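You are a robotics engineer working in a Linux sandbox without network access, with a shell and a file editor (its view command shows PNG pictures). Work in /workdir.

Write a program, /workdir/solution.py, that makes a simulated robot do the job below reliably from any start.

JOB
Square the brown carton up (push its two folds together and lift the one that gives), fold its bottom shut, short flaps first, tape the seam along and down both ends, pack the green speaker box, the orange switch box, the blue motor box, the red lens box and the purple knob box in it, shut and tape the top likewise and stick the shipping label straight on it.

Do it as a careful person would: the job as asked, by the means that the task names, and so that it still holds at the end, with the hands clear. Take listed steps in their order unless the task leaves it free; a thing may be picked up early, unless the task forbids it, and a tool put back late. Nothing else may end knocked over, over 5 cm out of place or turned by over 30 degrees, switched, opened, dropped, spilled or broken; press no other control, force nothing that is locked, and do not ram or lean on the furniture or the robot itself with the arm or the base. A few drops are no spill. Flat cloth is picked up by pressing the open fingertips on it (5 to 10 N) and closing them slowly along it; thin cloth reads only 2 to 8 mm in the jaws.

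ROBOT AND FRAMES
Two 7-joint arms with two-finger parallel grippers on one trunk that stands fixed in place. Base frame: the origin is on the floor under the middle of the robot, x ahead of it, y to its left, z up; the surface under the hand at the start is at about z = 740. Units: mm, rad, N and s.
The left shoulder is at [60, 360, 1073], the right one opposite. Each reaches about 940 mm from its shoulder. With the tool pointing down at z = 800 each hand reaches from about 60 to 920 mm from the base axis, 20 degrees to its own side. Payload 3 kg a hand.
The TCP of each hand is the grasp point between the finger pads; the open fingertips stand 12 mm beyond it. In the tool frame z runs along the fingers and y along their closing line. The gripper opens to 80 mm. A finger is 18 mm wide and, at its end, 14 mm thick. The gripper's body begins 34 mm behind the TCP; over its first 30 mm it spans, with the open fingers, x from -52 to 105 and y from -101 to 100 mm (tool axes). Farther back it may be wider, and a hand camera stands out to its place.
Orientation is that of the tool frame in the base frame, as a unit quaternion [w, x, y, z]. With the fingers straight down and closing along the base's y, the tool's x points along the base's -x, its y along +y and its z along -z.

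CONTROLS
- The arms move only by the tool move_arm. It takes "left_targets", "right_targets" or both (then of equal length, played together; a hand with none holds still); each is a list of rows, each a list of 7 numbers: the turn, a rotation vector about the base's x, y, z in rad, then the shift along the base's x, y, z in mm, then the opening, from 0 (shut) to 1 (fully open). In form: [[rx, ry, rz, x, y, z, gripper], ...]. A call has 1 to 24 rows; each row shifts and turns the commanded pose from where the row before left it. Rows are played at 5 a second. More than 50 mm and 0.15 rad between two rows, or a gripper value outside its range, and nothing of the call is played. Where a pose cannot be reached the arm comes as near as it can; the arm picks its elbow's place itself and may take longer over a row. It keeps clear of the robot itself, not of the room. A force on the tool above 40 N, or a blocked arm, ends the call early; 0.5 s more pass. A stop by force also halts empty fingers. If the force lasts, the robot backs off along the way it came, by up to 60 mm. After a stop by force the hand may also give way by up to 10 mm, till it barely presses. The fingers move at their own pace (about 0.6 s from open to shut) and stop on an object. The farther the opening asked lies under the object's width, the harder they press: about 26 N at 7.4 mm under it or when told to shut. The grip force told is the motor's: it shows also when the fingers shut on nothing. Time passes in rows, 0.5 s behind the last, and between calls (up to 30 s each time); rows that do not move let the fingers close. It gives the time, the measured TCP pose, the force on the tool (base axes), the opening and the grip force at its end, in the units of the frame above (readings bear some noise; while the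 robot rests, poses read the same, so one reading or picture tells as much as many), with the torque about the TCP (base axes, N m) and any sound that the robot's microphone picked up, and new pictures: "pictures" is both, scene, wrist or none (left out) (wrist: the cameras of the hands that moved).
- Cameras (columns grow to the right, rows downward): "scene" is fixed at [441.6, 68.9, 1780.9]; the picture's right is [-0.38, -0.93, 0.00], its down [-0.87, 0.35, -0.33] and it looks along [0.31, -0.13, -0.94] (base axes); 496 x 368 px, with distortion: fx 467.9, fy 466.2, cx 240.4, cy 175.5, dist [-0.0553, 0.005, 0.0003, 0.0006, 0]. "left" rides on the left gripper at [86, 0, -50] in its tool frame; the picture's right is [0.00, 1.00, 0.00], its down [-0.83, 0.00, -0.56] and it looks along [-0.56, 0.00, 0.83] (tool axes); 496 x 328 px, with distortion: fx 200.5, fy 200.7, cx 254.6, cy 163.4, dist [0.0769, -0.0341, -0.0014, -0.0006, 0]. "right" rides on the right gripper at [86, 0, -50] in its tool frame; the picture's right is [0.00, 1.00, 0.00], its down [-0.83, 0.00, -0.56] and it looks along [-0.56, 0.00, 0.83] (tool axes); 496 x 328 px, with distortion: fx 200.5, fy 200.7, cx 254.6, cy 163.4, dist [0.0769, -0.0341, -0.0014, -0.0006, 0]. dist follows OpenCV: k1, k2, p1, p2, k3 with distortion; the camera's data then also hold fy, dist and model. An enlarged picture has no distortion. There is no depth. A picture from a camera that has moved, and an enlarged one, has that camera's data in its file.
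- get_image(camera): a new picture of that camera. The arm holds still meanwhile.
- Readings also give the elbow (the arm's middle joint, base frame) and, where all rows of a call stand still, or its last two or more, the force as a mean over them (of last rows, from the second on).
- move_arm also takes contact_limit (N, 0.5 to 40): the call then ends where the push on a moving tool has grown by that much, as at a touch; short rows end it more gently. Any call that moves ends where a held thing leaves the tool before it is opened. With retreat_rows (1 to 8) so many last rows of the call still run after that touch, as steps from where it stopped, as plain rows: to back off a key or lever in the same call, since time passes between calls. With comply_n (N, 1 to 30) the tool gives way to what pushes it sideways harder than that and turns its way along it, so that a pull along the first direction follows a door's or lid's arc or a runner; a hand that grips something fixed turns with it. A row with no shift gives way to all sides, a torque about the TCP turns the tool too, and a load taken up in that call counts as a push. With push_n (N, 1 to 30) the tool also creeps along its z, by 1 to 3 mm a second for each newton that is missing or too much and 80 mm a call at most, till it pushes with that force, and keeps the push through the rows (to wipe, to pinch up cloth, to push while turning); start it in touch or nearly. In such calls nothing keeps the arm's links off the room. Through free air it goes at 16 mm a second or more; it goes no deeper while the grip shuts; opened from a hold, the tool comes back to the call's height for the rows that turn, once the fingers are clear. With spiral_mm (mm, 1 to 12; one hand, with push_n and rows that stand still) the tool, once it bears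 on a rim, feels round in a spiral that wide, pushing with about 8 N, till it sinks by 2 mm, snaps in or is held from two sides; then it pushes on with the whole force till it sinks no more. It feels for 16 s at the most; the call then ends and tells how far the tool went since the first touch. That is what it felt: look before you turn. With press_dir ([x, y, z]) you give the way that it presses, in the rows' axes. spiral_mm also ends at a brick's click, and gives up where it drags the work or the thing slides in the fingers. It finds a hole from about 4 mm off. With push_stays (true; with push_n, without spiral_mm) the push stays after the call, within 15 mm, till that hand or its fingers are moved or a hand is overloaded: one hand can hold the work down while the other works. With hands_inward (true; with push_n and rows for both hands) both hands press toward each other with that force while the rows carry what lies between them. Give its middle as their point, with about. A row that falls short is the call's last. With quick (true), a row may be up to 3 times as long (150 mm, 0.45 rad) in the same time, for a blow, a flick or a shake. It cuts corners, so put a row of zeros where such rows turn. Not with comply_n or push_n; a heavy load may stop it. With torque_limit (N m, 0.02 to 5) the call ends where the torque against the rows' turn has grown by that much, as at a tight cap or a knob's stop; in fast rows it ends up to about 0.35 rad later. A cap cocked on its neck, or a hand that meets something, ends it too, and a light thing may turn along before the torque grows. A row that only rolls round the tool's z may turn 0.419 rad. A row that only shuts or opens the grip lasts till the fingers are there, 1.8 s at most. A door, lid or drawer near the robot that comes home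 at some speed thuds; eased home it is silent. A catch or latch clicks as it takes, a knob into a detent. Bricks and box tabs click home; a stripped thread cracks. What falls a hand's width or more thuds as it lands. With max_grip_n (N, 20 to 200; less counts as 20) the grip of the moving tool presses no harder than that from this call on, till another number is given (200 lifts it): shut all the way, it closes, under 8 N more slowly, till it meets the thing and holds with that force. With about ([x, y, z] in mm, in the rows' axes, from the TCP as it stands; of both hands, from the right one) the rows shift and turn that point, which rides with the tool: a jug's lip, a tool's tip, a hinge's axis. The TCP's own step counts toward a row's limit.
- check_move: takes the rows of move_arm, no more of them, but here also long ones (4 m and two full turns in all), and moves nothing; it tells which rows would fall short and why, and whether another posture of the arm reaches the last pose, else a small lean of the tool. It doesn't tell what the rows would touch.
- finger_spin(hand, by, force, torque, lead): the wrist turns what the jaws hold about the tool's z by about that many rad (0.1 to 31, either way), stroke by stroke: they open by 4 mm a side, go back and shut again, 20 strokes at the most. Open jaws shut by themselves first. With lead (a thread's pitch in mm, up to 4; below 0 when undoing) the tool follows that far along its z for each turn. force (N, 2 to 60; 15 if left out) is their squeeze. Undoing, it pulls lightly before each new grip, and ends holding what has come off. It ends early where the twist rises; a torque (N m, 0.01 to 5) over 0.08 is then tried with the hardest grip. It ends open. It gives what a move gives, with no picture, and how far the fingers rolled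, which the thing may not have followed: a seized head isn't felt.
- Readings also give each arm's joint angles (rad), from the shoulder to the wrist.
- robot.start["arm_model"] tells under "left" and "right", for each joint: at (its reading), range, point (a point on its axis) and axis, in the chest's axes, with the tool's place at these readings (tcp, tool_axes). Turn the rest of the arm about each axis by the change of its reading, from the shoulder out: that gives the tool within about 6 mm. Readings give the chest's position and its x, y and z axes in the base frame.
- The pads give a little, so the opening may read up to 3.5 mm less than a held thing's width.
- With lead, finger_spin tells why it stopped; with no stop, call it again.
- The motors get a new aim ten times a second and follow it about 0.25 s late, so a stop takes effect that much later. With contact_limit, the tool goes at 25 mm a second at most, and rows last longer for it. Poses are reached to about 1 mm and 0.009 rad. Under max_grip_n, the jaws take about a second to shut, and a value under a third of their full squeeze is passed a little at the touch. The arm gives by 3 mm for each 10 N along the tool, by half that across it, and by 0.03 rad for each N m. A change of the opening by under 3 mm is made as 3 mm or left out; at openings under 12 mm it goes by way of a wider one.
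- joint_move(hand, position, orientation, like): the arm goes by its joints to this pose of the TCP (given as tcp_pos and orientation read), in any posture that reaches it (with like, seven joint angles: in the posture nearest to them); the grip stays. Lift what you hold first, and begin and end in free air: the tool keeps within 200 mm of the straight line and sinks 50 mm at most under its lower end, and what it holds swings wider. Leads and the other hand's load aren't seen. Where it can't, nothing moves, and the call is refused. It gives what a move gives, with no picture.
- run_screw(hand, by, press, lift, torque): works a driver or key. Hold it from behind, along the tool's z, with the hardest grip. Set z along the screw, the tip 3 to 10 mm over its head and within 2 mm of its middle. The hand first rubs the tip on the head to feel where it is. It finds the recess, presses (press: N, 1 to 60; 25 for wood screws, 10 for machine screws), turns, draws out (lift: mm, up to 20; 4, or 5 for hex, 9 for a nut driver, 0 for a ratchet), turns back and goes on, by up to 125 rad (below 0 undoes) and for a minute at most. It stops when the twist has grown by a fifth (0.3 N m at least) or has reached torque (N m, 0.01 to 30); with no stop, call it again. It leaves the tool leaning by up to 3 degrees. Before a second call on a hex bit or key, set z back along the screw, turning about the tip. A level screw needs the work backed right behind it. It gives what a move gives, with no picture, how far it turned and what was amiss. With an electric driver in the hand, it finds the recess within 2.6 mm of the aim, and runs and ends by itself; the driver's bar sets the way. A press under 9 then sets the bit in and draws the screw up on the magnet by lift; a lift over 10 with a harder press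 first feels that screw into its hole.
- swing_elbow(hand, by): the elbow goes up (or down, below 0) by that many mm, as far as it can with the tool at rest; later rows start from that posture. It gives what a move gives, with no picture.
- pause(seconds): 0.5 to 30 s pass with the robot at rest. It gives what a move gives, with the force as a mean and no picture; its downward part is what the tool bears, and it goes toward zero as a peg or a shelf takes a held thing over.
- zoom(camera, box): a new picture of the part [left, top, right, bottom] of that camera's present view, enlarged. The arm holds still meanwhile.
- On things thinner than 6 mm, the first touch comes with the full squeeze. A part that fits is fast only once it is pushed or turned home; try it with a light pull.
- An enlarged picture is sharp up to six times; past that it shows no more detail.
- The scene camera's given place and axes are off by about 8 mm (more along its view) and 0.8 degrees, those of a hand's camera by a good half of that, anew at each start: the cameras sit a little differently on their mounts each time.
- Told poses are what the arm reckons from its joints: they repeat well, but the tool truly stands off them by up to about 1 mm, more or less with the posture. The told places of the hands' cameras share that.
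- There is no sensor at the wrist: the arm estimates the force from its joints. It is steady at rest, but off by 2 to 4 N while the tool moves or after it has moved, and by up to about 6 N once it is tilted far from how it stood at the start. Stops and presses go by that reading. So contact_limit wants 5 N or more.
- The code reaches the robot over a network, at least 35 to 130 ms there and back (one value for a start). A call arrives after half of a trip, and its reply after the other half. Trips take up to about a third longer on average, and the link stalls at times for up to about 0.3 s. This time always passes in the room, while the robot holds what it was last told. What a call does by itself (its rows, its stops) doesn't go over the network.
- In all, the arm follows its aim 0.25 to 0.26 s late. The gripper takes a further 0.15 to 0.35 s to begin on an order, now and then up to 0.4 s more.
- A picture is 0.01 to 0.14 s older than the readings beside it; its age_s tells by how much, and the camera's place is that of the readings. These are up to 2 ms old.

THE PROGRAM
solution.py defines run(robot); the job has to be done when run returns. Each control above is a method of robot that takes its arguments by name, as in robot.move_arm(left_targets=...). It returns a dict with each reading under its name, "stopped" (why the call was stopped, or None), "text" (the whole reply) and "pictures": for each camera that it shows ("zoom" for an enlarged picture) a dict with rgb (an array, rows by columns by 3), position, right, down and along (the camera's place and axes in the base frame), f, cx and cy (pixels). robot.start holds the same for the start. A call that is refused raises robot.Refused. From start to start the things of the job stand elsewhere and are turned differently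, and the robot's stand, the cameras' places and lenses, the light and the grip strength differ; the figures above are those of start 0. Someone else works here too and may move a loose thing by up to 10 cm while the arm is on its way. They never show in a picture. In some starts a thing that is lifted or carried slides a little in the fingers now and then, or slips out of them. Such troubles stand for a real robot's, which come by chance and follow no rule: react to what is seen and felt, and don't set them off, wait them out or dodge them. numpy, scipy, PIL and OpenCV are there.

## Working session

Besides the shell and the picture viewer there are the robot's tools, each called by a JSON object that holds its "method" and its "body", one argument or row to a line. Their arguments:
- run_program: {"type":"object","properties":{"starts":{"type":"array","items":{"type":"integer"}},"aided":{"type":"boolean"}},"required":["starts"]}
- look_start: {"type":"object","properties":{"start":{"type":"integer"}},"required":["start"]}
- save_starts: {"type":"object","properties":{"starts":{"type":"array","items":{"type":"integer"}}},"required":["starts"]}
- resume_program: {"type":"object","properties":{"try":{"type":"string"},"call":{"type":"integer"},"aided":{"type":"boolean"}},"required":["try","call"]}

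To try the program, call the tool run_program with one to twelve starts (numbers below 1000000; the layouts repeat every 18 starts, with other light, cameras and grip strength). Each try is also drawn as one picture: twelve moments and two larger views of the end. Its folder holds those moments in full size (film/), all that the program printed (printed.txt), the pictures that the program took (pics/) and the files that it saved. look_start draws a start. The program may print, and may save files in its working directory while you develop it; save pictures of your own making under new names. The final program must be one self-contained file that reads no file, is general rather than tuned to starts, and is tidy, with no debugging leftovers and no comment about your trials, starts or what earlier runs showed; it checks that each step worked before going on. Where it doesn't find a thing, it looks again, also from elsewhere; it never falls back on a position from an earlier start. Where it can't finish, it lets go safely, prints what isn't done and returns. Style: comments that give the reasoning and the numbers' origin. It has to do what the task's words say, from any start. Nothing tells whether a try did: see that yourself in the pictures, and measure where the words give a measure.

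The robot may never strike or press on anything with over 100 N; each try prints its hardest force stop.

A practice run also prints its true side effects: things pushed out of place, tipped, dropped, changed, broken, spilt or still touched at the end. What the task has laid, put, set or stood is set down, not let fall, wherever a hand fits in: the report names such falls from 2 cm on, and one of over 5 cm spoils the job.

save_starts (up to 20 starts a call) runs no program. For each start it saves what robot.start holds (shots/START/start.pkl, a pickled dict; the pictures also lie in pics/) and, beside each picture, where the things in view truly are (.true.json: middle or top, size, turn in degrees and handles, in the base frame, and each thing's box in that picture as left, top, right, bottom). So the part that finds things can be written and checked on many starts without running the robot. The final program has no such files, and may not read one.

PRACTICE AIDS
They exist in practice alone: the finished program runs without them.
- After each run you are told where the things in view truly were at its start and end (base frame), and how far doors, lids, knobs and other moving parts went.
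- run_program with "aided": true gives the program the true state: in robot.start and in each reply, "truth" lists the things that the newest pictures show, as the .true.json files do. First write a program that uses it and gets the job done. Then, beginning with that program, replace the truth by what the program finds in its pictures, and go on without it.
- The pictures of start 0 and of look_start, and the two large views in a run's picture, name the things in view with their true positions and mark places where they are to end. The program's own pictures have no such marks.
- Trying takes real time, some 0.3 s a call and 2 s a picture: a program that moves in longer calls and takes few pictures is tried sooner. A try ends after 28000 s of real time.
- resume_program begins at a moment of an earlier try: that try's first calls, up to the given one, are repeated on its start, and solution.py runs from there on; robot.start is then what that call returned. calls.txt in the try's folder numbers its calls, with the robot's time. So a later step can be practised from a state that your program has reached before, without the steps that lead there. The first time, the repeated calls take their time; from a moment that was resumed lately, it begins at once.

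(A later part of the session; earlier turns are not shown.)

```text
truly, at the start (base frame, mm): brown carton middle [682.0, -68.0, 742.0], turned -77.0 degrees; green speaker box middle [624.0, 160.0, 757.0], turned 40.0 degrees; brown carton inside top [639.0, -77.0, 818.0], turned -77.0 degrees; orange switch box middle [859.0, 228.0, 757.0], turned 3.0 degrees; blue motor box middle [717.0, 139.0, 757.0], turned -88.0 degrees; red lens box middle [755.0, 339.0, 757.0], turned -88.0 degrees; purple knob box middle [834.0, 114.0, 757.0], turned 76.0 degrees; shipping label middle [947.0, -366.0, 815.0], turned -105.0 degrees; brown carton back bottom flap middle [628.0, -233.0, 751.0], turned to 0.0 degrees (shut 90.0, open 0.0); brown carton front bottom flap middle [596.0, -87.0, 742.0], turned to 0.0 degrees (shut 90.0, open 0.0); brown carton left bottom flap middle [592.0, -52.0, 748.0], turned to 0.0 degrees (shut 90.0, open 0.0); brown carton back wall middle [715.0, -214.0, 751.0], turned to 178.0 degrees (shut 90.0, open 0.0); brown carton left wall middle [675.0, -33.0, 748.0], turned to 2.0 degrees (shut 90.0, open 0.0); brown carton back top flap middle [802.0, -194.0, 751.0], turned to 0.0 degrees (shut 90.0, open 0.0); brown carton left top flap middle [757.0, -15.0, 748.0], turned to 0.0 degrees (shut 90.0, open 0.0); brown carton front top flap middle [769.0, -48.0, 742.0], turned to 0.0 degrees (shut 90.0, open 0.0)
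truly, at the end (base frame, mm): brown carton middle [729.0, 28.0, 792.0], turned -66.0 degrees; shipping label middle [628.0, -21.0, 846.0], turned 24.0 degrees; brown carton right top flap middle [689.0, -73.0, 839.0], turned to 89.7 degrees (shut 90.0, open 0.0); brown carton left top flap middle [631.0, 63.0, 839.0], turned to 89.7 degrees (shut 90.0, open 0.0); brown carton right wall middle [705.0, -107.0, 792.0], turned to 88.0 degrees (shut 90.0, open 0.0); brown carton left wall middle [615.0, 97.0, 792.0], turned to 88.0 degrees (shut 90.0, open 0.0); brown carton back top flap middle [626.0, -23.0, 844.0], turned to 89.3 degrees (shut 90.0, open 0.0); brown carton front top flap middle [694.0, 13.0, 844.0], turned to 88.9 degrees (shut 90.0, open 0.0); red tape gun middle [724.0, -504.0, 769.0], turned 10.0 degrees; brown carton back wall middle [591.0, -38.0, 792.0], turned to 92.0 degrees (shut 90.0, open 0.0); label feeder middle [971.0, -372.0, 777.0], turned -105.0 degrees
truly, parts that move: brown carton back bottom flap turns from 90 (shut) to 0 (open) degrees: 0 at the start, -2.3 to 90.3 on the way, 90 at the end; brown carton front bottom flap turns from 90 (shut) to 0 (open) degrees: 0 at the start, 0 to 90.3 on the way, 90 at the end; brown carton left bottom flap turns from 90 (shut) to 0 (open) degrees: 0 at the start, 0 to 147.7 on the way, 89.7 at the end; brown carton back wall turns from 90 (shut) to 0 (open) degrees: 178 at the start, 45 to 178 on the way, 92 at the end; brown carton left wall turns from 90 (shut) to 0 (open) degrees: 2 at the start, 2 to 135 on the way, 88 at the end; brown carton back top flap turns from 90 (shut) to 0 (open) degrees: 0 at the start, -90.6 to 89.3 on the way, 89.3 at the end; brown carton left top flap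 turns from 90 (shut) to 0 (open) degrees: 0 at the start, -108.2 to 107.3 on the way, 89.7 at the end; brown carton front top flap turns from 90 (shut) to 0 (open) degrees: 0 at the start, -91 to 89.6 on the way, 88.9 at the end

start 8020: the program ran to its end; ended at 1599 s after 873 calls; force stops 0; side effects: none; picture: runs/090_start8020/film.png
truly, at the start (base frame, mm): brown carton middle [672.0, -103.0, 742.0], turned -100.0 degrees; green speaker box middle [576.0, 96.0, 757.0], turned 167.0 degrees; brown carton inside top [628.0, -95.0, 818.0], turned -100.0 degrees; orange switch box middle [562.0, 209.0, 757.0], turned 51.0 degrees; blue motor box middle [740.0, 98.0, 757.0], turned 79.0 degrees; red lens box middle [868.0, 183.0, 757.0], turned -11.0 degrees; purple knob box middle [682.0, 228.0, 757.0], turned -38.0 degrees; shipping label middle [907.0, -422.0, 815.0], turned -94.0 degrees; brown carton back wall middle [647.0, -250.0, 751.0], turned to 178.0 degrees (shut 90.0, open 0.0); brown carton back bottom flap middle [559.0, -236.0, 751.0], turned to 0.0 degrees (shut 90.0, open 0.0); brown carton back top flap middle [735.0, -265.0, 751.0], turned to 0.0 degrees (shut 90.0, open 0.0); brown carton right bottom flap middle [557.0, -271.0, 744.0], turned to -0.0 degrees (shut 90.0, open 0.0); brown carton front bottom flap middle [584.0, -88.0, 742.0], turned to 0.0 degrees (shut 90.0, open 0.0); brown carton left wall middle [678.0, -68.0, 748.0], turned to 2.0 degrees (shut 90.0, open 0.0); brown carton front top flap middle [759.0, -117.0, 742.0], turned to 0.0 degrees (shut 90.0, open 0.0); brown carton left bottom flap middle [594.0, -54.0, 748.0], turned to 0.0 degrees (shut 90.0, open 0.0)
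truly, at the end (base frame, mm): brown carton middle [730.0, 28.0, 792.0], turned -66.0 degrees; shipping label middle [630.0, -21.0, 846.0], turned 25.0 degrees; brown carton right top flap middle [690.0, -73.0, 839.0], turned to 89.6 degrees (shut 90.0, open 0.0); brown carton left top flap middle [632.0, 63.0, 839.0], turned to 89.6 degrees (shut 90.0, open 0.0); brown carton right wall middle [706.0, -107.0, 792.0], turned to 88.2 degrees (shut 90.0, open 0.0); brown carton left wall middle [615.0, 97.0, 792.0], turned to 88.2 degrees (shut 90.0, open 0.0); brown carton back top flap middle [627.0, -23.0, 844.0], turned to 88.8 degrees (shut 90.0, open 0.0); brown carton front top flap middle [695.0, 13.0, 844.0], turned to 88.5 degrees (shut 90.0, open 0.0); brown carton back wall middle [592.0, -39.0, 792.0], turned to 91.8 degrees (shut 90.0, open 0.0); brown carton left bottom flap middle [632.0, 63.0, 745.0], turned to 89.7 degrees (shut 90.0, open 0.0); label feeder middle [933.0, -424.0, 777.0], turned -94.0 degrees; leaflet middle [963.0, -96.0, 873.0], turned -93.0 degrees; red tape gun middle [748.0, -597.0, 769.0], turned -1.0 degrees; brown carton front bottom flap middle [695.0, 13.0, 742.0], turned to 90.0 degrees (shut 90.0, open 0.0)
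truly, parts that move: brown carton back wall turns from 90 (shut) to 0 (open) degrees: 178 at the start, 45 to 178 on the way, 91.8 at the end; brown carton back bottom flap turns from 90 (shut) to 0 (open) degrees: 0 at the start, -2.2 to 90.4 on the way, 90 at the end; brown carton back top flap turns from 90 (shut) to 0 (open) degrees: 0 at the start, -90.7 to 88.8 on the way, 88.8 at the end; brown carton right bottom flap turns from 90 (shut) to 0 (open) degrees: -0 at the start, -0 to 151.9 on the way, 89.7 at the end; brown carton front bottom flap turns from 90 (shut) to 0 (open) degrees: 0 at the start, 0 to 90.3 on the way, 90 at the end; brown carton left wall turns from 90 (shut) to 0 (open) degrees: 2 at the start, 2 to 135 on the way, 88.2 at the end; brown carton front top flap turns from 90 (shut) to 0 (open) degrees: 0 at the start, -91.5 to 89.3 on the way, 88.5 at the end; brown carton left bottom flap turns from 90 (shut) to 0 (open) degrees: 0 at the start, 0 to 148.4 on the way, 89.7 at the end

start 8022: the program ran to its end; ended at 1521 s after 813 calls; force stops 0; side effects: none; picture: runs/090_start8022/film.png
truly, at the start (base frame, mm): brown carton middle [700.0, 65.0, 742.0], turned -90.0 degrees; green speaker box middle [649.0, 310.0, 757.0], turned -117.0 degrees; brown carton inside top [655.0, 65.0, 818.0], turned -90.0 degrees; orange switch box middle [640.0, 418.0, 757.0], turned 77.0 degrees; blue motor box middle [837.0, 366.0, 757.0], turned 125.0 degrees; red lens box middle [758.0, 228.0, 757.0], turned -175.0 degrees; purple knob box middle [539.0, 319.0, 757.0], turned 87.0 degrees; shipping label middle [870.0, -245.0, 815.0], turned -90.0 degrees; brown carton back bottom flap middle [611.0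, -85.0, 751.0], turned to 0.0 degrees (shut 90.0, open 0.0); brown carton front bottom flap middle [611.0, 65.0, 742.0], turned to 0.0 degrees (shut 90.0, open 0.0); brown carton back wall middle [700.0, -85.0, 751.0], turned to 178.0 degrees (shut 90.0, open 0.0); brown carton left bottom flap middle [615.0, 100.0, 748.0], turned to 0.0 degrees (shut 90.0, open 0.0); brown carton left wall middle [700.0, 100.0, 748.0], turned to 2.0 degrees (shut 90.0, open 0.0); brown carton back top flap middle [789.0, -85.0, 751.0], turned to 0.0 degrees (shut 90.0, open 0.0)
truly, at the end (base frame, mm): brown carton middle [705.0, 28.0, 792.0], turned -66.0 degrees; shipping label middle [603.0, -23.0, 845.0], turned 25.0 degrees; red tape gun middle [674.0, -404.0, 769.0], turned 11.0 degrees; brown carton right top flap middle [665.0, -74.0, 839.0], turned to 89.7 degrees (shut 90.0, open 0.0); brown carton right wall middle [682.0, -108.0, 792.0], turned to 88.0 degrees (shut 90.0, open 0.0); brown carton left top flap middle [607.0, 62.0, 839.0], turned to 89.7 degrees (shut 90.0, open 0.0); brown carton left wall middle [590.0, 96.0, 792.0], turned to 88.0 degrees (shut 90.0, open 0.0); brown carton back top flap middle [602.0, -24.0, 843.0], turned to 89.4 degrees (shut 90.0, open 0.0); brown carton front top flap middle [670.0, 12.0, 843.0], turned to 89.4 degrees (shut 90.0, open 0.0); label feeder middle [896.0, -245.0, 777.0], turned -90.0 degrees; brown carton back wall middle [567.0, -40.0, 792.0], turned to 92.0 degrees (shut 90.0, open 0.0)
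truly, parts that move: brown carton back bottom flap turns from 90 (shut) to 0 (open) degrees: 0 at the start, -2.2 to 90.4 on the way, 90 at the end; brown carton front bottom flap turns from 90 (shut) to 0 (open) degrees: 0 at the start, 0 to 90.3 on the way, 90 at the end; brown carton back wall turns from 90 (shut) to 0 (open) degrees: 178 at the start, 45 to 178 on the way, 92 at the end; brown carton left bottom flap turns from 90 (shut) to 0 (open) degrees: 0 at the start, 0 to 148.3 on the way, 89.7 at the end; brown carton left wall turns from 90 (shut) to 0 (open) degrees: 2 at the start, 2 to 135 on the way, 88 at the end; brown carton back top flap turns from 90 (shut) to 0 (open) degrees: 0 at the start, -91.7 to 89.5 on the way, 89.4 at the end; brown carton front top flap turns from 90 (shut) to 0 (open) degrees: 0 at the start, -91.6 to 89.6 on the way, 89.4 at the end; brown carton left top flap turns from 90 (shut) to 0 (open) degrees: 0 at the start, -109.2 to 107.3 on the way, 89.7 at the end

start 8023: the program ran to its end; ended at 1838 s after 981 calls; force stops 1, the hardest at 40 N; side effects: none; picture: runs/090_start8023/film.png
truly, at the start (base frame, mm): brown carton middle [739.0, -133.0, 742.0], turned -100.0 degrees; green speaker box middle [760.0, 55.0, 757.0], turned 113.0 degrees; brown carton inside top [695.0, -125.0, 818.0], turned -100.0 degrees; orange switch box middle [642.0, 131.0, 757.0], turned -104.0 degrees; blue motor box middle [794.0, 196.0, 757.0], turned 159.0 degrees; red lens box middle [679.0, 335.0, 757.0], turned 7.0 degrees; purple knob box middle [903.0, 185.0, 757.0], turned -176.0 degrees; shipping label middle [947.0, -395.0, 815.0], turned -90.0 degrees; brown carton back bottom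 flap middle [624.0, -264.0, 751.0], turned to 0.0 degrees (shut 90.0, open 0.0); brown carton front bottom flap middle [651.0, -117.0, 742.0], turned to 0.0 degrees (shut 90.0, open 0.0); brown carton left bottom flap middle [661.0, -83.0, 748.0], turned to 0.0 degrees (shut 90.0, open 0.0); brown carton back wall middle [712.0, -280.0, 751.0], turned to 178.0 degrees (shut 90.0, open 0.0); brown carton left wall middle [745.0, -98.0, 748.0], turned to 2.0 degrees (shut 90.0, open 0.0); brown carton back top flap middle [799.0, -296.0, 751.0], turned to 0.0 degrees (shut 90.0, open 0.0); brown carton left top flap middle [828.0, -114.0, 748.0], turned to 0.0 degrees (shut 90.0, open 0.0); brown carton front top flap middle [826.0, -149.0, 742.0], turned to 0.0 degrees (shut 90.0, open 0.0)
truly, at the end (base frame, mm): brown carton middle [729.0, 28.0, 792.0], turned -66.0 degrees; shipping label middle [628.0, -20.0, 846.0], turned 24.0 degrees; brown carton right top flap middle [689.0, -73.0, 839.0], turned to 89.7 degrees (shut 90.0, open 0.0); brown carton left top flap middle [631.0, 62.0, 839.0], turned to 89.6 degrees (shut 90.0, open 0.0); brown carton right wall middle [705.0, -108.0, 792.0], turned to 88.2 degrees (shut 90.0, open 0.0); brown carton left wall middle [615.0, 97.0, 792.0], turned to 88.2 degrees (shut 90.0, open 0.0); brown carton back top flap middle [626.0, -23.0, 844.0], turned to 89.0 degrees (shut 90.0, open 0.0); brown carton front top flap middle [694.0, 12.0, 844.0], turned to 88.7 degrees (shut 90.0, open 0.0); brown carton back wall middle [591.0, -39.0, 792.0], turned to 91.8 degrees (shut 90.0, open 0.0); red tape gun middle [786.0, -565.0, 769.0], turned -2.0 degrees; label feeder middle [973.0, -395.0, 777.0], turned -90.0 degrees
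truly, parts that move: brown carton back bottom flap turns from 90 (shut) to 0 (open) degrees: 0 at the start, -2.1 to 90.3 on the way, 90 at the end; brown carton front bottom flap turns from 90 (shut) to 0 (open) degrees: 0 at the start, 0 to 90.3 on the way, 90 at the end; brown carton left bottom flap turns from 90 (shut) to 0 (open) degrees: 0 at the start, 0 to 147.9 on the way, 89.7 at the end; brown carton back wall turns from 90 (shut) to 0 (open) degrees: 178 at the start, 45 to 178 on the way, 91.8 at the end; brown carton left wall turns from 90 (shut) to 0 (open) degrees: 2 at the start, 2 to 135 on the way, 88.2 at the end; brown carton back top flap turns from 90 (shut) to 0 (open) degrees: 0 at the start, -89.5 to 89 on the way, 89 at the end; brown carton left top flap turns from 90 (shut) to 0 (open) degrees: 0 at the start, -108.2 to 107.3 on the way, 89.6 at the end; brown carton front top flap turns from 90 (shut) to 0 (open) degrees: 0 at the start, -91.5 to 88.8 on the way, 88.7 at the end
Drawing back: a move was cut short (stopped in row 2 (left hand): the held thing left the tool; the commanded pose is now the measured one)
Drawing back: a move was cut short (stopped in row 2 (left hand): the held thing left the tool; the commanded pose is now the measured one)
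Drawing back: a move was cut short (stopped in row 15 (right hand): the force on the tool passed its limit at 40 N (the readings are from after the stop); the commanded pose is now the measured one)
Drawing back: a move was cut short (stopped in row 4 (left hand): the held thing left the tool; the commanded pose is now the measured one)
Drawing back: a move was cut short (stopped in row 4 (left hand): the held thing left the tool; the commanded pose is now the measured one)

start 8025: the program ran to its end; ended at 1638 s after 851 calls; force stops 0; side effects: none; picture: runs/090_start8025/film.png
truly, at the start (base frame, mm): brown carton middle [707.0, -33.0, 742.0], turned -87.0 degrees; green speaker box middle [571.0, 127.0, 757.0], turned -59.0 degrees; brown carton inside top [663.0, -35.0, 818.0], turned -87.0 degrees; orange switch box middle [598.0, 234.0, 757.0], turned 136.0 degrees; blue motor box middle [774.0, 277.0, 757.0], turned 24.0 degrees; red lens box middle [708.0, 387.0, 757.0], turned -73.0 degrees; purple knob box middle [766.0, 157.0, 757.0], turned 139.0 degrees; shipping label middle [915.0, -356.0, 815.0], turned -108.0 degrees; brown carton back bottom flap middle [626.0, -187.0, 751.0], turned to 0.0 degrees (shut 90.0, open 0.0); brown carton back wall middle [715.0, -183.0, 751.0], turned to 178.0 degrees (shut 90.0, open 0.0); brown carton front bottom flap middle [619.0, -37.0, 742.0], turned to 0.0 degrees (shut 90.0, open 0.0); brown carton left bottom flap middle [621.0, -2.0, 748.0], turned to 0.0 degrees (shut 90.0, open 0.0); brown carton back top flap middle [804.0, -178.0, 751.0], turned to 0.0 degrees (shut 90.0, open 0.0); brown carton left wall middle [706.0, 2.0, 748.0], turned to 2.0 degrees (shut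 90.0, open 0.0); brown carton front top flap middle [796.0, -28.0, 742.0], turned to 0.0 degrees (shut 90.0, open 0.0)
truly, at the end (base frame, mm): brown carton middle [730.0, 29.0, 792.0], turned -66.0 degrees; shipping label middle [629.0, -21.0, 846.0], turned 24.0 degrees; brown carton right top flap middle [690.0, -72.0, 839.0], turned to 89.7 degrees (shut 90.0, open 0.0); brown carton left top flap middle [632.0, 63.0, 839.0], turned to 89.6 degrees (shut 90.0, open 0.0); brown carton right wall middle [706.0, -107.0, 792.0], turned to 88.1 degrees (shut 90.0, open 0.0); brown carton left wall middle [616.0, 98.0, 792.0], turned to 88.1 degrees (shut 90.0, open 0.0); brown carton back top flap middle [627.0, -22.0, 844.0], turned to 88.9 degrees (shut 90.0, open 0.0); brown carton front top flap middle [695.0, 13.0, 844.0], turned to 88.8 degrees (shut 90.0, open 0.0); brown carton back wall middle [592.0, -38.0, 792.0], turned to 91.9 degrees (shut 90.0, open 0.0); red tape gun middle [714.0, -549.0, 769.0], turned 1.0 degrees; label feeder middle [940.0, -365.0, 777.0], turned -108.0 degrees
truly, parts that move: brown carton back bottom flap turns from 90 (shut) to 0 (open) degrees: 0 at the start, -2.3 to 90.3 on the way, 90 at the end; brown carton back wall turns from 90 (shut) to 0 (open) degrees: 178 at the start, 45 to 178 on the way, 91.9 at the end; brown carton front bottom flap turns from 90 (shut) to 0 (open) degrees: 0 at the start, -0.8 to 90.3 on the way, 90 at the end; brown carton left bottom flap turns from 90 (shut) to 0 (open) degrees: 0 at the start, 0 to 146 on the way, 89.7 at the end; brown carton back top flap turns from 90 (shut) to 0 (open) degrees: 0 at the start, -90.1 to 89.1 on the way, 88.9 at the end; brown carton left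 wall turns from 90 (shut) to 0 (open) degrees: 2 at the start, 2 to 135 on the way, 88.1 at the end; brown carton front top flap turns from 90 (shut) to 0 (open) degrees: 0 at the start, -91.8 to 89.6 on the way, 88.8 at the end; brown carton left top flap turns from 90 (shut) to 0 (open) degrees: 0 at the start, -108.8 to 107.3 on the way, 89.6 at the end
Drawing back: the green box has moved

start 8026: the program ran to its end; ended at 1726 s after 903 calls; force stops 0; side effects: none; picture: runs/090_start8026/film.png
truly, at the start (base frame, mm): brown carton middle [656.0, -82.0, 742.0], turned -99.0 degrees; green speaker box middle [635.0, 120.0, 757.0], turned 47.0 degrees; brown carton inside top [612.0, -75.0, 818.0], turned -99.0 degrees; orange switch box middle [585.0, 264.0, 757.0], turned -46.0 degrees; blue motor box middle [756.0, 99.0, 757.0], turned -124.0 degrees; red lens box middle [746.0, 335.0, 757.0], turned -9.0 degrees; purple knob box middle [918.0, 186.0, 757.0], turned -120.0 degrees; shipping label middle [925.0, -417.0, 815.0], turned -97.0 degrees; brown carton back wall middle [633.0, -230.0, 751.0], turned to 178.0 degrees (shut 90.0, open 0.0); brown carton back bottom flap middle [546.0, -217.0, 751.0], turned to 0.0 degrees (shut 90.0, open 0.0); brown carton back top flap middle [721.0, -244.0, 751.0], turned to 0.0 degrees (shut 90.0, open 0.0); brown carton front bottom flap middle [568.0, -68.0, 742.0], turned to 0.0 degrees (shut 90.0, open 0.0); brown carton left wall middle [662.0, -47.0, 748.0], turned to 2.0 degrees (shut 90.0, open 0.0); brown carton left bottom flap middle [578.0, -34.0, 748.0], turned to 0.0 degrees (shut 90.0, open 0.0); brown carton front top flap middle [744.0, -95.0, 742.0], turned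 to 0.0 degrees (shut 90.0, open 0.0); brown carton left top flap middle [746.0, -60.0, 748.0], turned to 0.0 degrees (shut 90.0, open 0.0)
truly, at the end (base frame, mm): brown carton middle [731.0, 28.0, 792.0], turned -66.0 degrees; shipping label middle [628.0, -22.0, 845.0], turned 24.0 degrees; brown carton right top flap middle [690.0, -73.0, 839.0], turned to 89.7 degrees (shut 90.0, open 0.0); brown carton left top flap middle [633.0, 63.0, 839.0], turned to 89.7 degrees (shut 90.0, open 0.0); brown carton right wall middle [707.0, -107.0, 792.0], turned to 88.0 degrees (shut 90.0, open 0.0); brown carton left wall middle [616.0, 97.0, 792.0], turned to 88.0 degrees (shut 90.0, open 0.0); brown carton back top flap middle [627.0, -23.0, 843.0], turned to 89.9 degrees (shut 90.0, open 0.0); brown carton front top flap middle [696.0, 13.0, 843.0], turned to 89.9 degrees (shut 90.0, open 0.0); red tape gun middle [696.0, -542.0, 769.0], turned 17.0 degrees; brown carton back wall middle [592.0, -38.0, 792.0], turned to 92.0 degrees (shut 90.0, open 0.0); label feeder middle [950.0, -420.0, 777.0], turned -97.0 degrees; leaflet middle [984.0, -125.0, 873.0], turned -92.0 degrees
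truly, parts that move: brown carton back wall turns from 90 (shut) to 0 (open) degrees: 178 at the start, 45 to 178 on the way, 92 at the end; brown carton back bottom flap turns from 90 (shut) to 0 (open) degrees: 0 at the start, -2.3 to 90.4 on the way, 90 at the end; brown carton back top flap turns from 90 (shut) to 0 (open) degrees: 0 at the start, -89.8 to 90 on the way, 89.9 at the end; brown carton front bottom flap turns from 90 (shut) to 0 (open) degrees: 0 at the start, 0 to 90.3 on the way, 90 at the end; brown carton left wall turns from 90 (shut) to 0 (open) degrees: 2 at the start, 2 to 135 on the way, 88 at the end; brown carton left bottom flap turns from 90 (shut) to 0 (open) degrees: 0 at the start, 0 to 146.4 on the way, 89.7 at the end; brown carton front top flap turns from 90 (shut) to 0 (open) degrees: 0 at the start, -91.2 to 90 on the way, 89.9 at the end; brown carton left top flap turns from 90 (shut) to 0 (open) degrees: 0 at the start, -108.9 to 107.3 on the way, 89.7 at the end
```

```bash
cd /workdir; ls runs/090_start8023 runs/090_start8023/film; ls runs/090_start8023/pics | wc -l; cat tmp/fv.py; cat tmp/ver.py; cat tmp/vw.py
```

```text
runs/090_start8023:
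calls.txt
film
film.png
pics
printed.txt
solution.py

runs/090_start8023/film:
00_0s.png
01_77s.png
02_113s.png
03_183s.png
04_292s.png
05_420s.png
06_650s.png
07_848s.png
08_1047s.png
09_1299s.png
10_1520s.png
11_1838s.png
274
exec(open('/workdir/tmp/vw.py').read())
import glob,json
def pics(run):
    "views of a FINAL run, calibrated as the program did"
    out=[]
    for f in sorted(glob.glob('/workdir/runs/%s/pics/*.json'%run),key=lambda f:(int(f.split('/')[-1].split('_')[0]),f)):
        n,h=f.split('/')[-1][:-5].split('_')
        if h not in HANDS or n=='000': continue
        p=json.load(open(f)); p['rgb']=cv2.imread(f[:-4]+'png')[:,:,::-1].copy(); v=View(h,p); v.call=int(n); out.append(v)
    err=calibrate(out[:10]); gains={h:white_balance([v for v in out[:10] if v.hand==h]) for h in HANDS}
    for v in out: v.mount(err[v.hand]).balance(gains[v.hand])
    print('errors',{h:np.r_[e[:3],np.degrees(e[3:])] for h,e in err.items()},'gains',{h:g.round(2).tolist() for h,g in gains.items()})
    return out
def draw(v,parts,im=None,col=(255,255,0)):
    im=v.rgb.copy() if im is None else im
    for p in parts: cv2.polylines(im,[cv2.convexHull(v.project(p).astype(np.int32))],True,col,1)
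    return im
import pickle,sys,glob,numpy as np,cv2
def crop(v,c,half=170,out=(200,150)):
    P=np.array([[c[0]+dx,c[1]+dy,z] for dx in(-half,half) for dy in(-half,half) for z in (800,)])
    s=(np.array([c[0],c[1],820.])-v['place'])@v['axes']@v['lens'].T; u=s[:2]/s[2]; r=half*v['lens'][0,0]/s[2]*1.05
    M=np.array([[out[0]/2/r,0,out[0]/2-u[0]*out[0]/2/r],[0,out[0]/2/r,out[1]/2-u[1]*out[0]/2/r]])
    return cv2.warpAffine(v['rgb'],M,out,flags=cv2.INTER_CUBIC)
rows=[]
for d in sys.argv[1:]:
    S=pickle.load(open(d+'/views.pkl','rb')); st=pickle.load(open(d+'/states.pkl','rb')); c=st[1]['spot']
    def last(k,n):
        end=st[k]['calls'] if k in st else 1e9
        return [s['view'] for s in S if s['call']<=end][-n:]
    ims=[crop(v,c,o) for v,o in zip(last(6,2)+last(9,3)[:1]+last(9,1)+last(12,2),(160,160,150,180,160,160))]
    r=np.hstack(ims); cv2.putText(r,d.split('start')[1],(2,14),0,0.5,(255,255,0),1); rows.append(r)
cv2.imwrite('/workdir/tmp/m.png',np.vstack(rows)[...,::-1])
import pickle,sys,time,numpy as np,cv2
for f in ('a_core','b_eyes','c_carton','d_tape','e_boxes','f_label'): exec(open('/workdir/src/%s.py'%f).read())
say=note_contrast=lambda *a:None
np.set_printoptions(precision=1,suppress=True,linewidth=200)
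def views(run):
    out=[]
    for d in pickle.load(open('/workdir/runs/%s/views.pkl'%run,'rb')):
        v=View.__new__(View); v.__dict__.update(d['view']); v.call=d['call']; v.truth=d['truth']; v.by=d.get('by'); v.tool=d.get('tool'); out.append(v)
    return out
def sheet(ims,cols,name='/workdir/tmp/m.png',sc=1):
    ims=[np.dstack([i]*3) if i.ndim==2 else i for i in ims]; ims=ims+[np.zeros_like(ims[0])]*(-len(ims)%cols)
    M=np.vstack([np.hstack(ims[i:i+cols]) for i in range(0,len(ims),cols)]).astype(np.uint8)
    cv2.imwrite(name,cv2.resize(M,None,fx=sc,fy=sc,interpolation=cv2.INTER_AREA if sc<1 else cv2.INTER_CUBIC)[:,:,::-1])
```

View /workdir/runs/090_start8023/film.png

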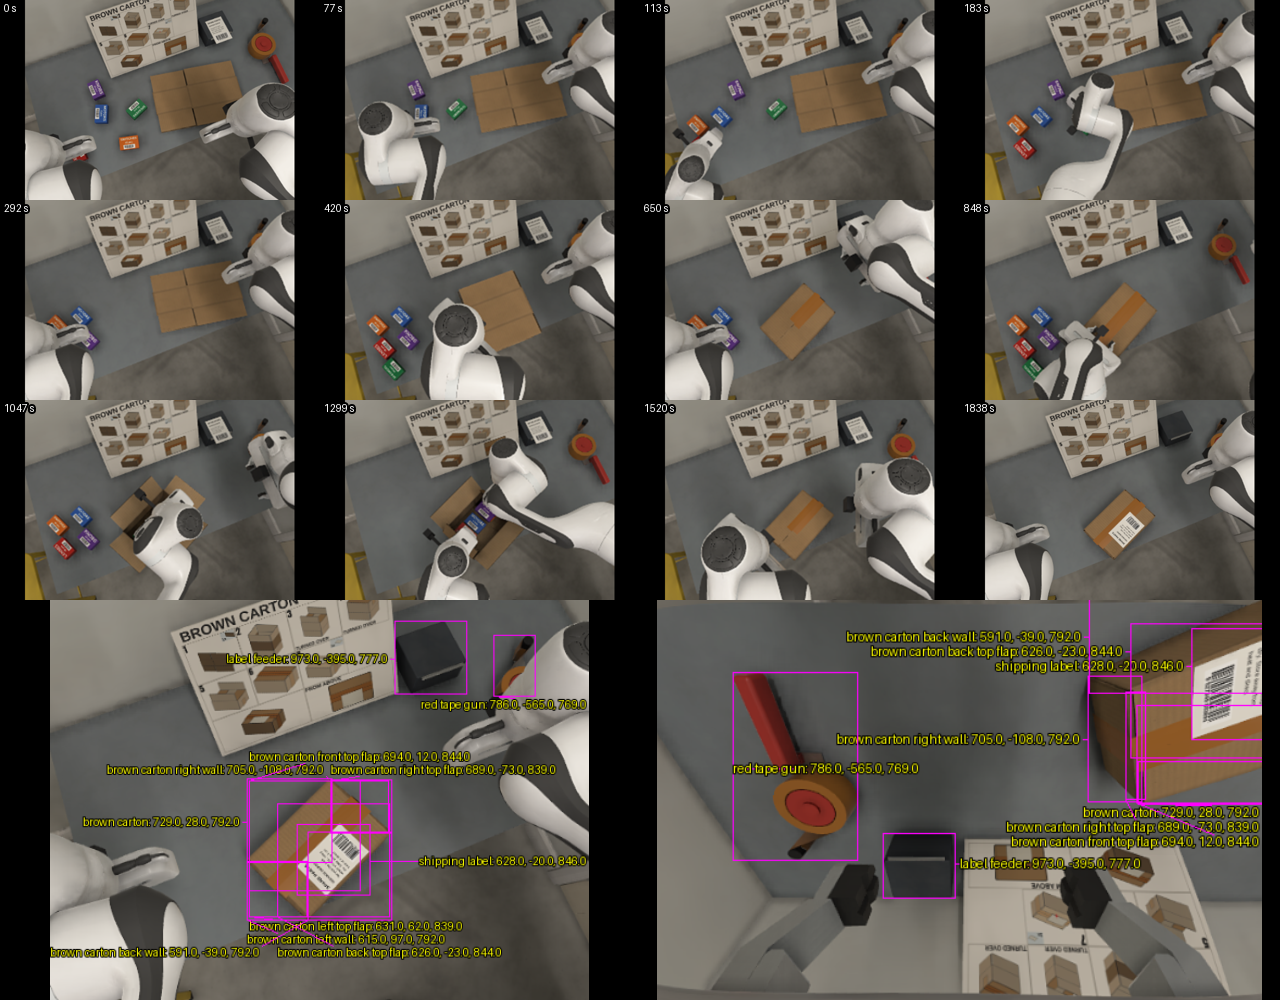

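```bash
cd /workdir && sed -n 1,530p solution.py
```

```text
"""Make up the carton, tape its bottom, pack the five boxes, tape its top and label it.

Things are found by the hands' cameras: the outline of a thing's known shape is laid on the edge of
its colour in the pictures. Every step ends with a new look, and is done again from what that look
shows if it did not work. Job.steps lists the steps.

Lengths are in mm and angles in degrees, but joint angles in rad. The sizes of hand and arm are those
of the robot's description, the sizes of the things are their own measures, and the fingers' ways are
worked out from both. The arm gives by about 1 mm for 2 N, so a press is an aim that many mm into the card.
A list of joint angles is a posture from which the moves that follow stay inside the joints' ranges.
"""
import itertools

import cv2
import numpy as np
from scipy.ndimage import map_coordinates
from scipy.optimize import least_squares
from scipy.spatial.transform import Rotation

EX, EY, EZ = np.eye(3)
HANDS = ("left", "right")
SIDE = {"left": 1, "right": -1}
SHOULDER = {hand: np.array([60.0, 360.0 * SIDE[hand], 1073.0]) for hand in HANDS}
TABLE = 740.0   # the height of the surface under the hands
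HOME_JOINTS = 0.1, 0.2, 0.05, 1.85, 0, 1.1, 0.25   # elbow up, fingers down, the wrist in the middle of its range


class Trouble(Exception):
    """Something did not go as planned."""


# ---------------------------------------------------------------- geometry

def vec(*values):
    return np.array(values, float)


def level(point, z=0):
    """The point moved plumb to a height."""
    return vec(point[0], point[1], z)


def unit(v):
    return np.asarray(v, float) / np.linalg.norm(v)


def sind(deg):
    return np.sin(np.radians(deg))


def cosd(deg):
    return np.cos(np.radians(deg))


def heading(deg):
    """Level unit vector, so many degrees to the left of straight ahead."""
    return vec(cosd(deg), sind(deg), 0)


def bearing_of(v):
    return np.degrees(np.arctan2(v[1], v[0]))


def wrap(deg, period=360):
    """The same angle, as near to zero as it can be."""
    return (deg + period / 2) % period - period / 2


def turn(axis, deg):
    return Rotation.from_rotvec(unit(axis) * np.radians(deg)).as_matrix()


def tool(along, camera_side):
    """Tool axes with the fingers along one direction and the camera toward another."""
    z = unit(along)
    x = unit(camera_side - z * np.dot(camera_side, z))
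    return np.column_stack([x, np.cross(z, x), z])


def upright(camera_side, pitch=0):
    """Fingers down, then swung toward the camera's side by pitch degrees."""
    return tool(-EZ * cosd(pitch) + camera_side * sind(pitch),
                camera_side * cosd(pitch) + EZ * sind(pitch))


def placed(point, axes, part, grip=None):
    """The waypoint that puts a part of the tool (given in tool axes) on a point."""
    return point - axes @ part, axes, grip


def wrist_from_shoulder(hand, point, axes):
    """The wrist lies 207 mm up the tool; the stretched arm takes it about 780 mm from the shoulder."""
    return point - axes[:, 2] * 207 - SHOULDER[hand]


def within_span(hand, point, axes):
    """The point, drawn level toward the shoulder as far as it takes to leave the arm 30 mm to spare."""
    arm = wrist_from_shoulder(hand, point, axes)
    return point - unit(level(arm)) * max(0, np.linalg.norm(arm[:2]) - np.sqrt(750 ** 2 - arm[2] ** 2))


def both(pose, *stops):
    """Waypoints for both hands from one rule, pose(hand, *stop)."""
    return {hand: [pose(hand, *stop) for stop in stops] for hand in HANDS}


# ---------------------------------------------------------------- the arms

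class Arms:
    """Moves both hands through waypoints (position, axes, opening) and keeps the readings."""

    def __init__(self, robot):
        self.robot = robot
        self.reading = robot.start
        self.sounds = ""
        self.aim = {}
        self.grip = {}
        for hand in HANDS:
            self.grip[hand] = min(1.0, self.width(hand) / 80)
            self.aim[hand] = (self.position(hand), self.axes(hand))

    def call(self, control, **arguments):
        try:
            reply = getattr(self.robot, control)(**arguments)
        except self.robot.Refused as refusal:
            raise Trouble("the robot refused: %s" % refusal)
        return self.note(reply)

    def note(self, reply):
        if "left_tcp_pos" in reply:
            self.reading = reply
        self.sounds += "".join(line for line in reply["text"].split("\n") if line.startswith("heard"))
        return reply

    def position(self, hand):
        return vec(*self.reading[hand + "_tcp_pos"])

    def axes(self, hand):
        w, x, y, z = self.reading[hand + "_orientation"]
        return Rotation.from_quat([x, y, z, w]).as_matrix()

    def force(self, hand):
        return vec(*(self.reading.get(hand + "_mean force") or self.reading[hand + "_contact_force"]))

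    def width(self, hand):
        return self.reading[hand + "_grip_width"]

    def holds(self, hand, least):
        """Whether the jaws are shut on something at least that thick."""
        return self.grip[hand] == 0 and self.width(hand) > least

    def move(self, left=None, right=None, step=45, swing=0.14, may_stop=False, **options):
        """Play waypoints, both hands in step. None in a waypoint keeps what was.
        step (mm) and swing (rad) are the most for one row of 0.2 s; the robot allows 50 and 0.15, and 24 rows a call.
        Returns False if a touch or the arm's reach ended the move, where that is allowed."""
        ways = {hand: way for hand, way in zip(HANDS, (left, right)) if way}
        rows = {hand: [] for hand in ways}
        for k in range(max(map(len, ways.values()))):
            legs = {}
            for hand, way in ways.items():
                point, axes, grip = (tuple(way[k]) + (None,))[:3] if k < len(way) else (None,) * 3
                old_point, old_axes = self.aim[hand]
                point = old_point if point is None else point
                axes = old_axes if axes is None else axes
                if grip is not None:
                    self.grip[hand] = grip
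                legs[hand] = np.r_[Rotation.from_matrix(axes @ old_axes.T).as_rotvec(), point - old_point]
                self.aim[hand] = (point, axes)
            count = max(1, *(int(np.ceil(max(np.linalg.norm(leg[:3]) / swing, np.linalg.norm(leg[3:]) / step)))
                             for leg in legs.values()))
            for hand, leg in legs.items():
                rows[hand] += [(leg / count).tolist() + [float(self.grip[hand])]] * count
        for first in range(0, len(rows[hand]), 24):
            targets = {hand + "_targets": rows[hand][first:first + 24] for hand in rows}
            if not self.went_through(self.call("move_arm", pictures="none", **targets, **options), ways, may_stop):
                return False
        return True

    def went_through(self, reply, hands, may_stop=False):
        """Whether a move ran to its end. If not, the next one begins where the hands truly are."""
        if not reply["stopped"] and "out of reach" not in reply["text"]:
            return True
        for hand in hands:
            self.aim[hand] = (self.position(hand), self.axes(hand))
        if not may_stop:
            raise Trouble("a move was cut short (%s)" % (reply["stopped"] or "out of reach"))
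        return False

    def one(self, hand, *way, **options):
        return self.move(**{hand: way}, **options)

    def shift(self, hand, by, grip=None, **options):
        return self.one(hand, (self.aim[hand][0] + by, None, grip), **options)

    def set_grip(self, hand, grip):
        """Two more rows at rest give the fingers their 0.6 s."""
        self.one(hand, (None, None, grip), (None, None), (None, None))

    def rest(self, seconds=0.5):
        self.call("pause", seconds=seconds)

    def posture(self, hand, point, axes, joints, may_stop=False):
        """Go by the joints into a known posture: the elbow drifts in straight moves.
        A great change that is refused, as the hand would dip on the way, is made in thirds."""
        x, y, z, w = Rotation.from_matrix(axes).as_quat().tolist()
        first = vec(*self.reading[hand + "_joint angles"])
        for parts in ((1,), (0.33, 0.67, 1)):
            try:
                for part in parts:
                    reply = self.robot.joint_move(hand=hand, position=point.tolist(), orientation=[w, x, y, z],
                                                  like=(first + (joints - first) * part).tolist())
                    self.aim[hand] = (point, axes)
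                    if not self.went_through(self.note(reply), [hand], may_stop):
                        return False
                return True
            except self.robot.Refused:
                continue
        if not may_stop:
            raise Trouble("the %s arm finds no way" % hand)
        return False

    def rise(self, hand, height, grip=None):
        """Go up to a height, if the hand is not above it already."""
        point, axes = self.aim[hand]
        if point[2] < height - 1:
            self.one(hand, (within_span(hand, level(point, height), axes), axes), may_stop=True)
        if grip not in (None, self.grip[hand]):
            self.one(hand, (None, None, grip))

    def home(self, *hands):
        """Raise the hands, unwind their wrists and bring them to the robot's sides, elbows up."""
        for hand in hands:
            self.rise(hand, 1000)
            point, axes = self.aim[hand]
            place = vec(670, 300 * SIDE[hand], 1060)
            roll = np.degrees(self.reading[hand + "_joint angles"][6] - HOME_JOINTS[6]) * SIDE[hand]
            self.one(hand, *[(point + (place - point) * part, axes @ turn(EZ, roll * part)) for part in (0.33, 0.67, 1)],
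                     (place, upright(-EX)), may_stop=True)
            self.posture(hand, place, upright(-EX), HOME_JOINTS, may_stop=True)

    def draw_back(self):
        """Set down what is held, take the hands out along their fingers and bring them home.
        Boxes and the gun are over 15 mm thick and card over 1.5 mm; the label stays in the jaws."""
        for hand in HANDS:
            if self.holds(hand, 15):
                self.one(hand, (level(self.aim[hand][0], TABLE + 30), None), step=10, contact_limit=10, may_stop=True)
            if self.holds(hand, 1.5):
                self.set_grip(hand, min(1.0, (self.width(hand) + 16) / 80))
            if self.aim[hand][0][2] < 1000:
                self.shift(hand, self.aim[hand][1][:, 2] * -50 + EZ * 10, step=12, may_stop=True)
        for hand in HANDS:
            self.rise(hand, 1000)
        # The hand that is further over on its own side makes way for the other.
        self.home(*sorted(HANDS, key=lambda hand: -SIDE[hand] * self.aim[hand][0][1]))

# ---------------------------------------------------------------- seeing

CAMERA, CAMERA_LEAN = vec(86, 0, -50), 34.2   # a hand camera's place on the tool, and its lean toward the fingers


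def looking(target, bearing, tilt, distance):
    """The waypoint from which a hand's camera faces a bearing and sees a point, tilt degrees off plumb."""
    sight = heading(bearing) * sind(tilt) - EZ * cosd(tilt)
    return placed(target - sight * distance, upright(-heading(bearing), CAMERA_LEAN - tilt), CAMERA, 1.0)


class View:
    """One picture of a hand's camera, freed of distortion."""

    def __init__(self, hand, picture):
        self.hand = hand
        self.lens = np.array([[picture["f"], 0, picture["cx"]], [0, picture["fy"], picture["cy"]], [0, 0, 1]])
        self.rgb = cv2.undistort(np.asarray(picture["rgb"]), self.lens, vec(*picture["dist"]))
        self.told = vec(*picture["position"]), np.column_stack([picture[k] for k in ("right", "down", "along")])
        self.place, self.axes = self.told
        # Known pixels: inside the picture and clear of the open fingers in its lowest third.
        self.known = cv2.erode(self.rgb.any(axis=2).astype(np.uint8), np.ones((5, 5)), borderValue=0) > 0
        for side in (1, -1):
            finger = vec((68, 64), (112, 64), (215, 175), (110, 175), (68, 110)) * (side, 1) + self.lens[:2, 2]
            self.known &= cv2.fillPoly(np.zeros(self.known.shape), [finger.astype(np.int32)], 1) == 0

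    def mount(self, error):
        """Allow for how the camera sits on its mount: a shift and a turn, in its own axes."""
        place, axes = self.told
        self.place, self.axes = place + axes @ error[:3], axes @ Rotation.from_rotvec(error[3:]).as_matrix()
        return self

    def balance(self, gains):
        self.rgb = np.clip(self.rgb * gains, 0, 255).astype(np.uint8)
        return self

    def project(self, points):
        seen = (points - self.place) @ self.axes @ self.lens.T
        return seen[..., :2] / np.maximum(seen[..., 2:], 1)

    def rays(self, pixels):
        return np.c_[pixels, np.ones(len(pixels))] @ np.linalg.inv(self.lens).T @ self.axes.T

    def on_level(self, pixels, z):
        """Where the pixels' rays come down to a height."""
        rays = self.rays(pixels)
        return self.place + rays * (z - self.place[2]) / np.minimum(rays[:, 2:], -0.05)


def white_balance(views):
    """The gains for red, green and blue that make the table a plain mid grey in one camera's views.
    Of what lies in the table's plane, the bluer half is bare table and the rest mostly card."""
    table, seen = block(range(580, 841, 8), range(-650, 421, 8), (TABLE,)), []
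    for view in views:
        pixels = view.project(table)
        pixels = pixels[sample(np.pad(view.known, 1) * 1.0, pixels + 1) > 0.99].astype(int)
        seen.append(cv2.blur(view.rgb, (5, 5))[pixels[:, 1], pixels[:, 0]] + 0.5)
    seen = np.vstack(seen)
    warmth = seen[:, 0] / seen[:, 2]
    seen = seen[warmth < np.median(warmth)]
    return 95 / np.median(seen[:, 1]) / np.median(seen / seen[:, 1:2], axis=0)


def calibrate(views):
    """How both cameras sit on their mounts. Two rays to one spot of the room must meet."""
    sift, spots = cv2.SIFT_create(contrastThreshold=0.02), []
    for view in views:
        keys, looks = sift.detectAndCompute(cv2.cvtColor(view.rgb, cv2.COLOR_RGB2GRAY), view.known.astype(np.uint8))
        spots.append((vec(*[key.pt for key in keys]), looks))
    pairs = []
    for i, j in itertools.combinations(range(len(views)), 2):
        same = np.array([(a.queryIdx, a.trainIdx) for a, b in cv2.BFMatcher().knnMatch(spots[i][1], spots[j][1], k=2)
                         if a.distance < 0.75 * b.distance])
        if len(same) > 5:
            pairs.append((views[i], views[j], spots[i][0][same[:, 0]], spots[j][0][same[:, 1]]))
    # The mounts are good to about 3 mm across the view, 5.5 mm along it and 0.3 degrees: the units of the unknowns.
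    spread = np.r_[3, 3, 5.5, np.radians([0.3] * 3)]

    def misses(errors):
        for view in views:
            view.mount(errors.reshape(2, 6)[HANDS.index(view.hand)] * spread)
        pixels = []
        for one, other, here, there in pairs:
            a, b, base = one.rays(here), other.rays(there), unit(other.place - one.place)
            slope = np.hypot(np.linalg.norm(np.cross(base, a), axis=1), np.linalg.norm(np.cross(base, b), axis=1))
            pixels.append(np.cross(a, b) @ base / slope * one.lens[0, 0])
        return np.concatenate(pixels)

    # False pairs miss by many pixels. The arc tangent caps what they count for, ever lower as the scale shrinks.
    errors = np.zeros(12)
    for scale in (3, 1, 0.4):
        errors = least_squares(lambda e: np.r_[np.arctan(misses(e) / scale), e], errors).x
    misses(errors)
    return dict(zip(HANDS, errors.reshape(2, 6) * spread))


# Hue (degrees, from and to) and saturation (percent, from and to) of each colour after the white balance.
# Orange and brown share their hues; the card is the duller one.
COLOURS = {"green": (95, 165, 30, 100), "orange": (12, 26, 58, 100), "blue": (205, 242, 38, 100),
           "red": (-18, 11, 42, 100), "purple": (252, 305, 28, 100), "brown": (20, 42, 32, 100)}


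def coloured(view, colour):
    hue, saturation, value = np.moveaxis(cv2.cvtColor(cv2.GaussianBlur(view.rgb, (3, 3), 0.7).astype(np.float32),
                                                      cv2.COLOR_RGB2HSV), 2, 0)
    first, last, least, most = COLOURS[colour]
    return ((hue - first) % 360 < last - first) & (least < saturation * 100) & (saturation * 100 <= most) & (value > 22)


def blobs(mask, smallest=25):
    """The outer contours of the mask's patches of at least so many pixels."""
    closed = cv2.morphologyEx(mask.astype(np.uint8), cv2.MORPH_CLOSE, np.ones((3, 3)))
    found = cv2.findContours(closed, cv2.RETR_EXTERNAL, cv2.CHAIN_APPROX_NONE)[0]
    return [blob for blob in found if cv2.contourArea(blob) >= smallest]


def filled(view, shapes):
    mask = np.zeros(view.known.shape, np.uint8)
    for shape in shapes:
        cv2.fillPoly(mask, [shape], 1)
    return mask


def silhouette(view, corners):
    return filled(view, [cv2.convexHull(view.project(corners).astype(np.int32))]) & view.known


def in_sight(view, corners):
    """How much of a convex thing is inside the picture and clear of the fingers."""
    area = cv2.contourArea(cv2.convexHull(view.project(corners).astype(np.float32)))
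    return min(1.0, np.sum(silhouette(view, corners)) / area)


def share_of(mask, view, corners):
    """How much of a convex thing's silhouette the mask covers."""
    inside = silhouette(view, corners)
    return np.sum(inside & mask) / (np.sum(inside) + 1)


def depth_map(mask):
    """For each pixel, how far inside the mask it lies; below zero outside."""
    inside, outside = (cv2.distanceTransform(m, cv2.DIST_L2, cv2.DIST_MASK_PRECISE) for m in (mask, 1 - mask))
    return np.clip(inside.astype(float) - outside + 0.5 - mask, -60, 60)


def sample(image, pixels):
    return map_coordinates(image, [pixels[..., 1], pixels[..., 0]], order=1, mode="nearest")


def outline(view, parts):
    """Points on the outline of a thing made of convex parts, as weights on the parts' corners."""
    pixels = view.project(np.vstack(parts))
    corner, weights, hulls, first = np.eye(len(pixels)), [], [], 0
    for part in parts:
        hull = first + cv2.convexHull(pixels[first:first + len(part)].astype(np.float32), returnPoints=False)[:, 0]
        hulls.append(np.round(pixels[hull]).astype(np.int32))
        for a, b in zip(hull, np.roll(hull, 1)):
            count = int(min(np.linalg.norm(pixels[a] - pixels[b]), 400) / 3) + 1
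            weights += [corner[a] * t + corner[b] * (1 - t) for t in (np.arange(count) + 0.5) / count]
        first += len(part)
    weights = np.array(weights)
    at, whole = view.project(weights @ np.vstack(parts)), filled(view, blobs(filled(view, hulls)))
    return weights[(sample(depth_map(whole), at) < 1.6) & (sample(view.known * 1.0, at) > 0.99)]


def fit(views, masks, shape, guess, scales=(6, 2, 1)):
    """Lay the outline of shape(numbers) on the edge of the masks.
    Gives the numbers, and the share of the outline that lies within 2 pixels of an edge."""
    maps, numbers = [depth_map(mask) for mask in masks], np.r_[guess, 0.0]
    for scale in scales:
        outlines = [outline(view, shape(numbers[:-1])) for view in views]
        if sum(map(len, outlines)) < 15:
            return guess, 0.0

        def misses(values):
            # The last number takes up the blur, which makes a mask a little too fat or too thin.
            corners = np.vstack(shape(values[:-1]))
            off = [sample(depths, view.project(weights @ corners)) - np.tanh(values[-1])
                   for view, depths, weights in zip(views, maps, outlines)]
            return np.concatenate(off + [(values - np.r_[guess, 0]) * 0.01])

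        found = least_squares(misses, numbers, loss="cauchy", f_scale=scale, max_nfev=25)
        numbers = found.x
    return numbers[:-1], float(np.mean(abs(found.fun[:-len(numbers)]) < 2))


def block(xs, ys, zs):
    """Every point with one of the xs, one of the ys and one of the zs: from two of each, a block's corners."""
    return vec(*itertools.product(xs, ys, zs))


def posed(parts, x, y, yaw):
    return [part @ turn(EZ, yaw).T + (x, y, 0) for part in parts]


def best_fit(views, masks, shape, guesses, enough=0.85):
    """The best fit from several first guesses, which are tried until one is good enough."""
    best = None, 0.0
    for guess in guesses:
        best = best_of([best, fit(views, masks, shape, vec(*guess))])
        if best[1] > enough:
            break
    return best


def best_of(fits):
    """Of several (numbers, share), the one with the greatest share."""
    return max(fits, key=lambda found: found[1], default=(None, 0.0))


def middle_of(view, blob, z):
    moments = cv2.moments(blob)
    return view.on_level(vec((moments["m10"], moments["m01"])) / moments["m00"], z)[0]


class Eyes:
    """Takes pictures with the hands' cameras."""

    def __init__(self, arms):
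        self.arms = arms
        self.errors = {hand: np.zeros(6) for hand in HANDS}
        self.gains = {hand: np.ones(3) for hand in HANDS}

    def view(self, hand):
        picture = self.arms.call("get_image", camera=hand)["pictures"][hand]
        return View(hand, picture).mount(self.errors[hand]).balance(self.gains[hand])

    def survey(self):
        """Look over the whole table with both hands, and calibrate their cameras on the way."""
        def pose(hand, x, y, z, bearing, tilt, distance):
            return looking(vec(x, y * SIDE[hand], z), bearing * SIDE[hand], tilt, distance)

        # Five views for each hand fan out from its own side, over the back of the table, to its middle.
        # They overlap widely, which the calibration needs.
        stops = ((800, 330, 740, 35, 35, 430), (760, 260, 740, 0, 30, 480), (900, 150, 800, 0, 55, 400),
                 (820, 60, 740, -40, 35, 430), (760, 40, 740, -80, 30, 400))
        for hand in reversed(HANDS):
            self.arms.posture(hand, *pose(hand, *stops[0])[:2], (0.15, 0.25, 0.05, 1.8, 0, 1.05, 0.8))
        views = []
        for stop in stops:
            self.arms.move(**both(pose, stop))
            views += [self.view(hand) for hand in HANDS]
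        self.errors = calibrate(views)
        self.gains = {hand: white_balance([view for view in views if view.hand == hand]) for hand in HANDS}
        return [view.balance(self.gains[view.hand]) for view in views]

    def overview(self, point, bearing, tilt):
        """Raise the hands and look at a point from its left and its right."""
        self.arms.home(*HANDS)
        self.arms.move(**{hand: [looking(point, -bearing * SIDE[hand], tilt, 400)] for hand in HANDS}, may_stop=True)
        return [self.view(hand) for hand in HANDS]

    def search(self, hand, finder, near, name, good=0.8):
        """Look toward a place, from one side after another, until the finder is sure.
        Every view is well off plumb: from straight above, the lamps' glare washes out colours."""
        best = None, 0.0
        for twist, tilt, distance in ((0, 36, 330), (-35, 36, 330), (30, 45, 360), (-10, 30, 520)):
            bearing = bearing_of(near - SHOULDER[hand]) + twist * SIDE[hand]
            self.arms.rise(hand, 960, 1.0)
            self.arms.posture(hand, *looking(near, bearing, tilt, distance)[:2], HOME_JOINTS, may_stop=True)
            view = self.view(hand)
            best = best_of([best, finder(view)])
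            if best[1] > good:
                break
            if best[1] > 0.3:
                near = level(best[0], near[2])
        if best[1] < 0.5:
            raise Trouble("the %s is not to be seen" % name)
        return best[0], view


# ---------------------------------------------------------------- the carton: its shape, and finding it

# The carton's measures. Its hinges lie on the inner faces; heights count from the walls' middle.
HALF_LONG, HALF_WIDE, BOARD = 110.0, 75.0, 3.5
```

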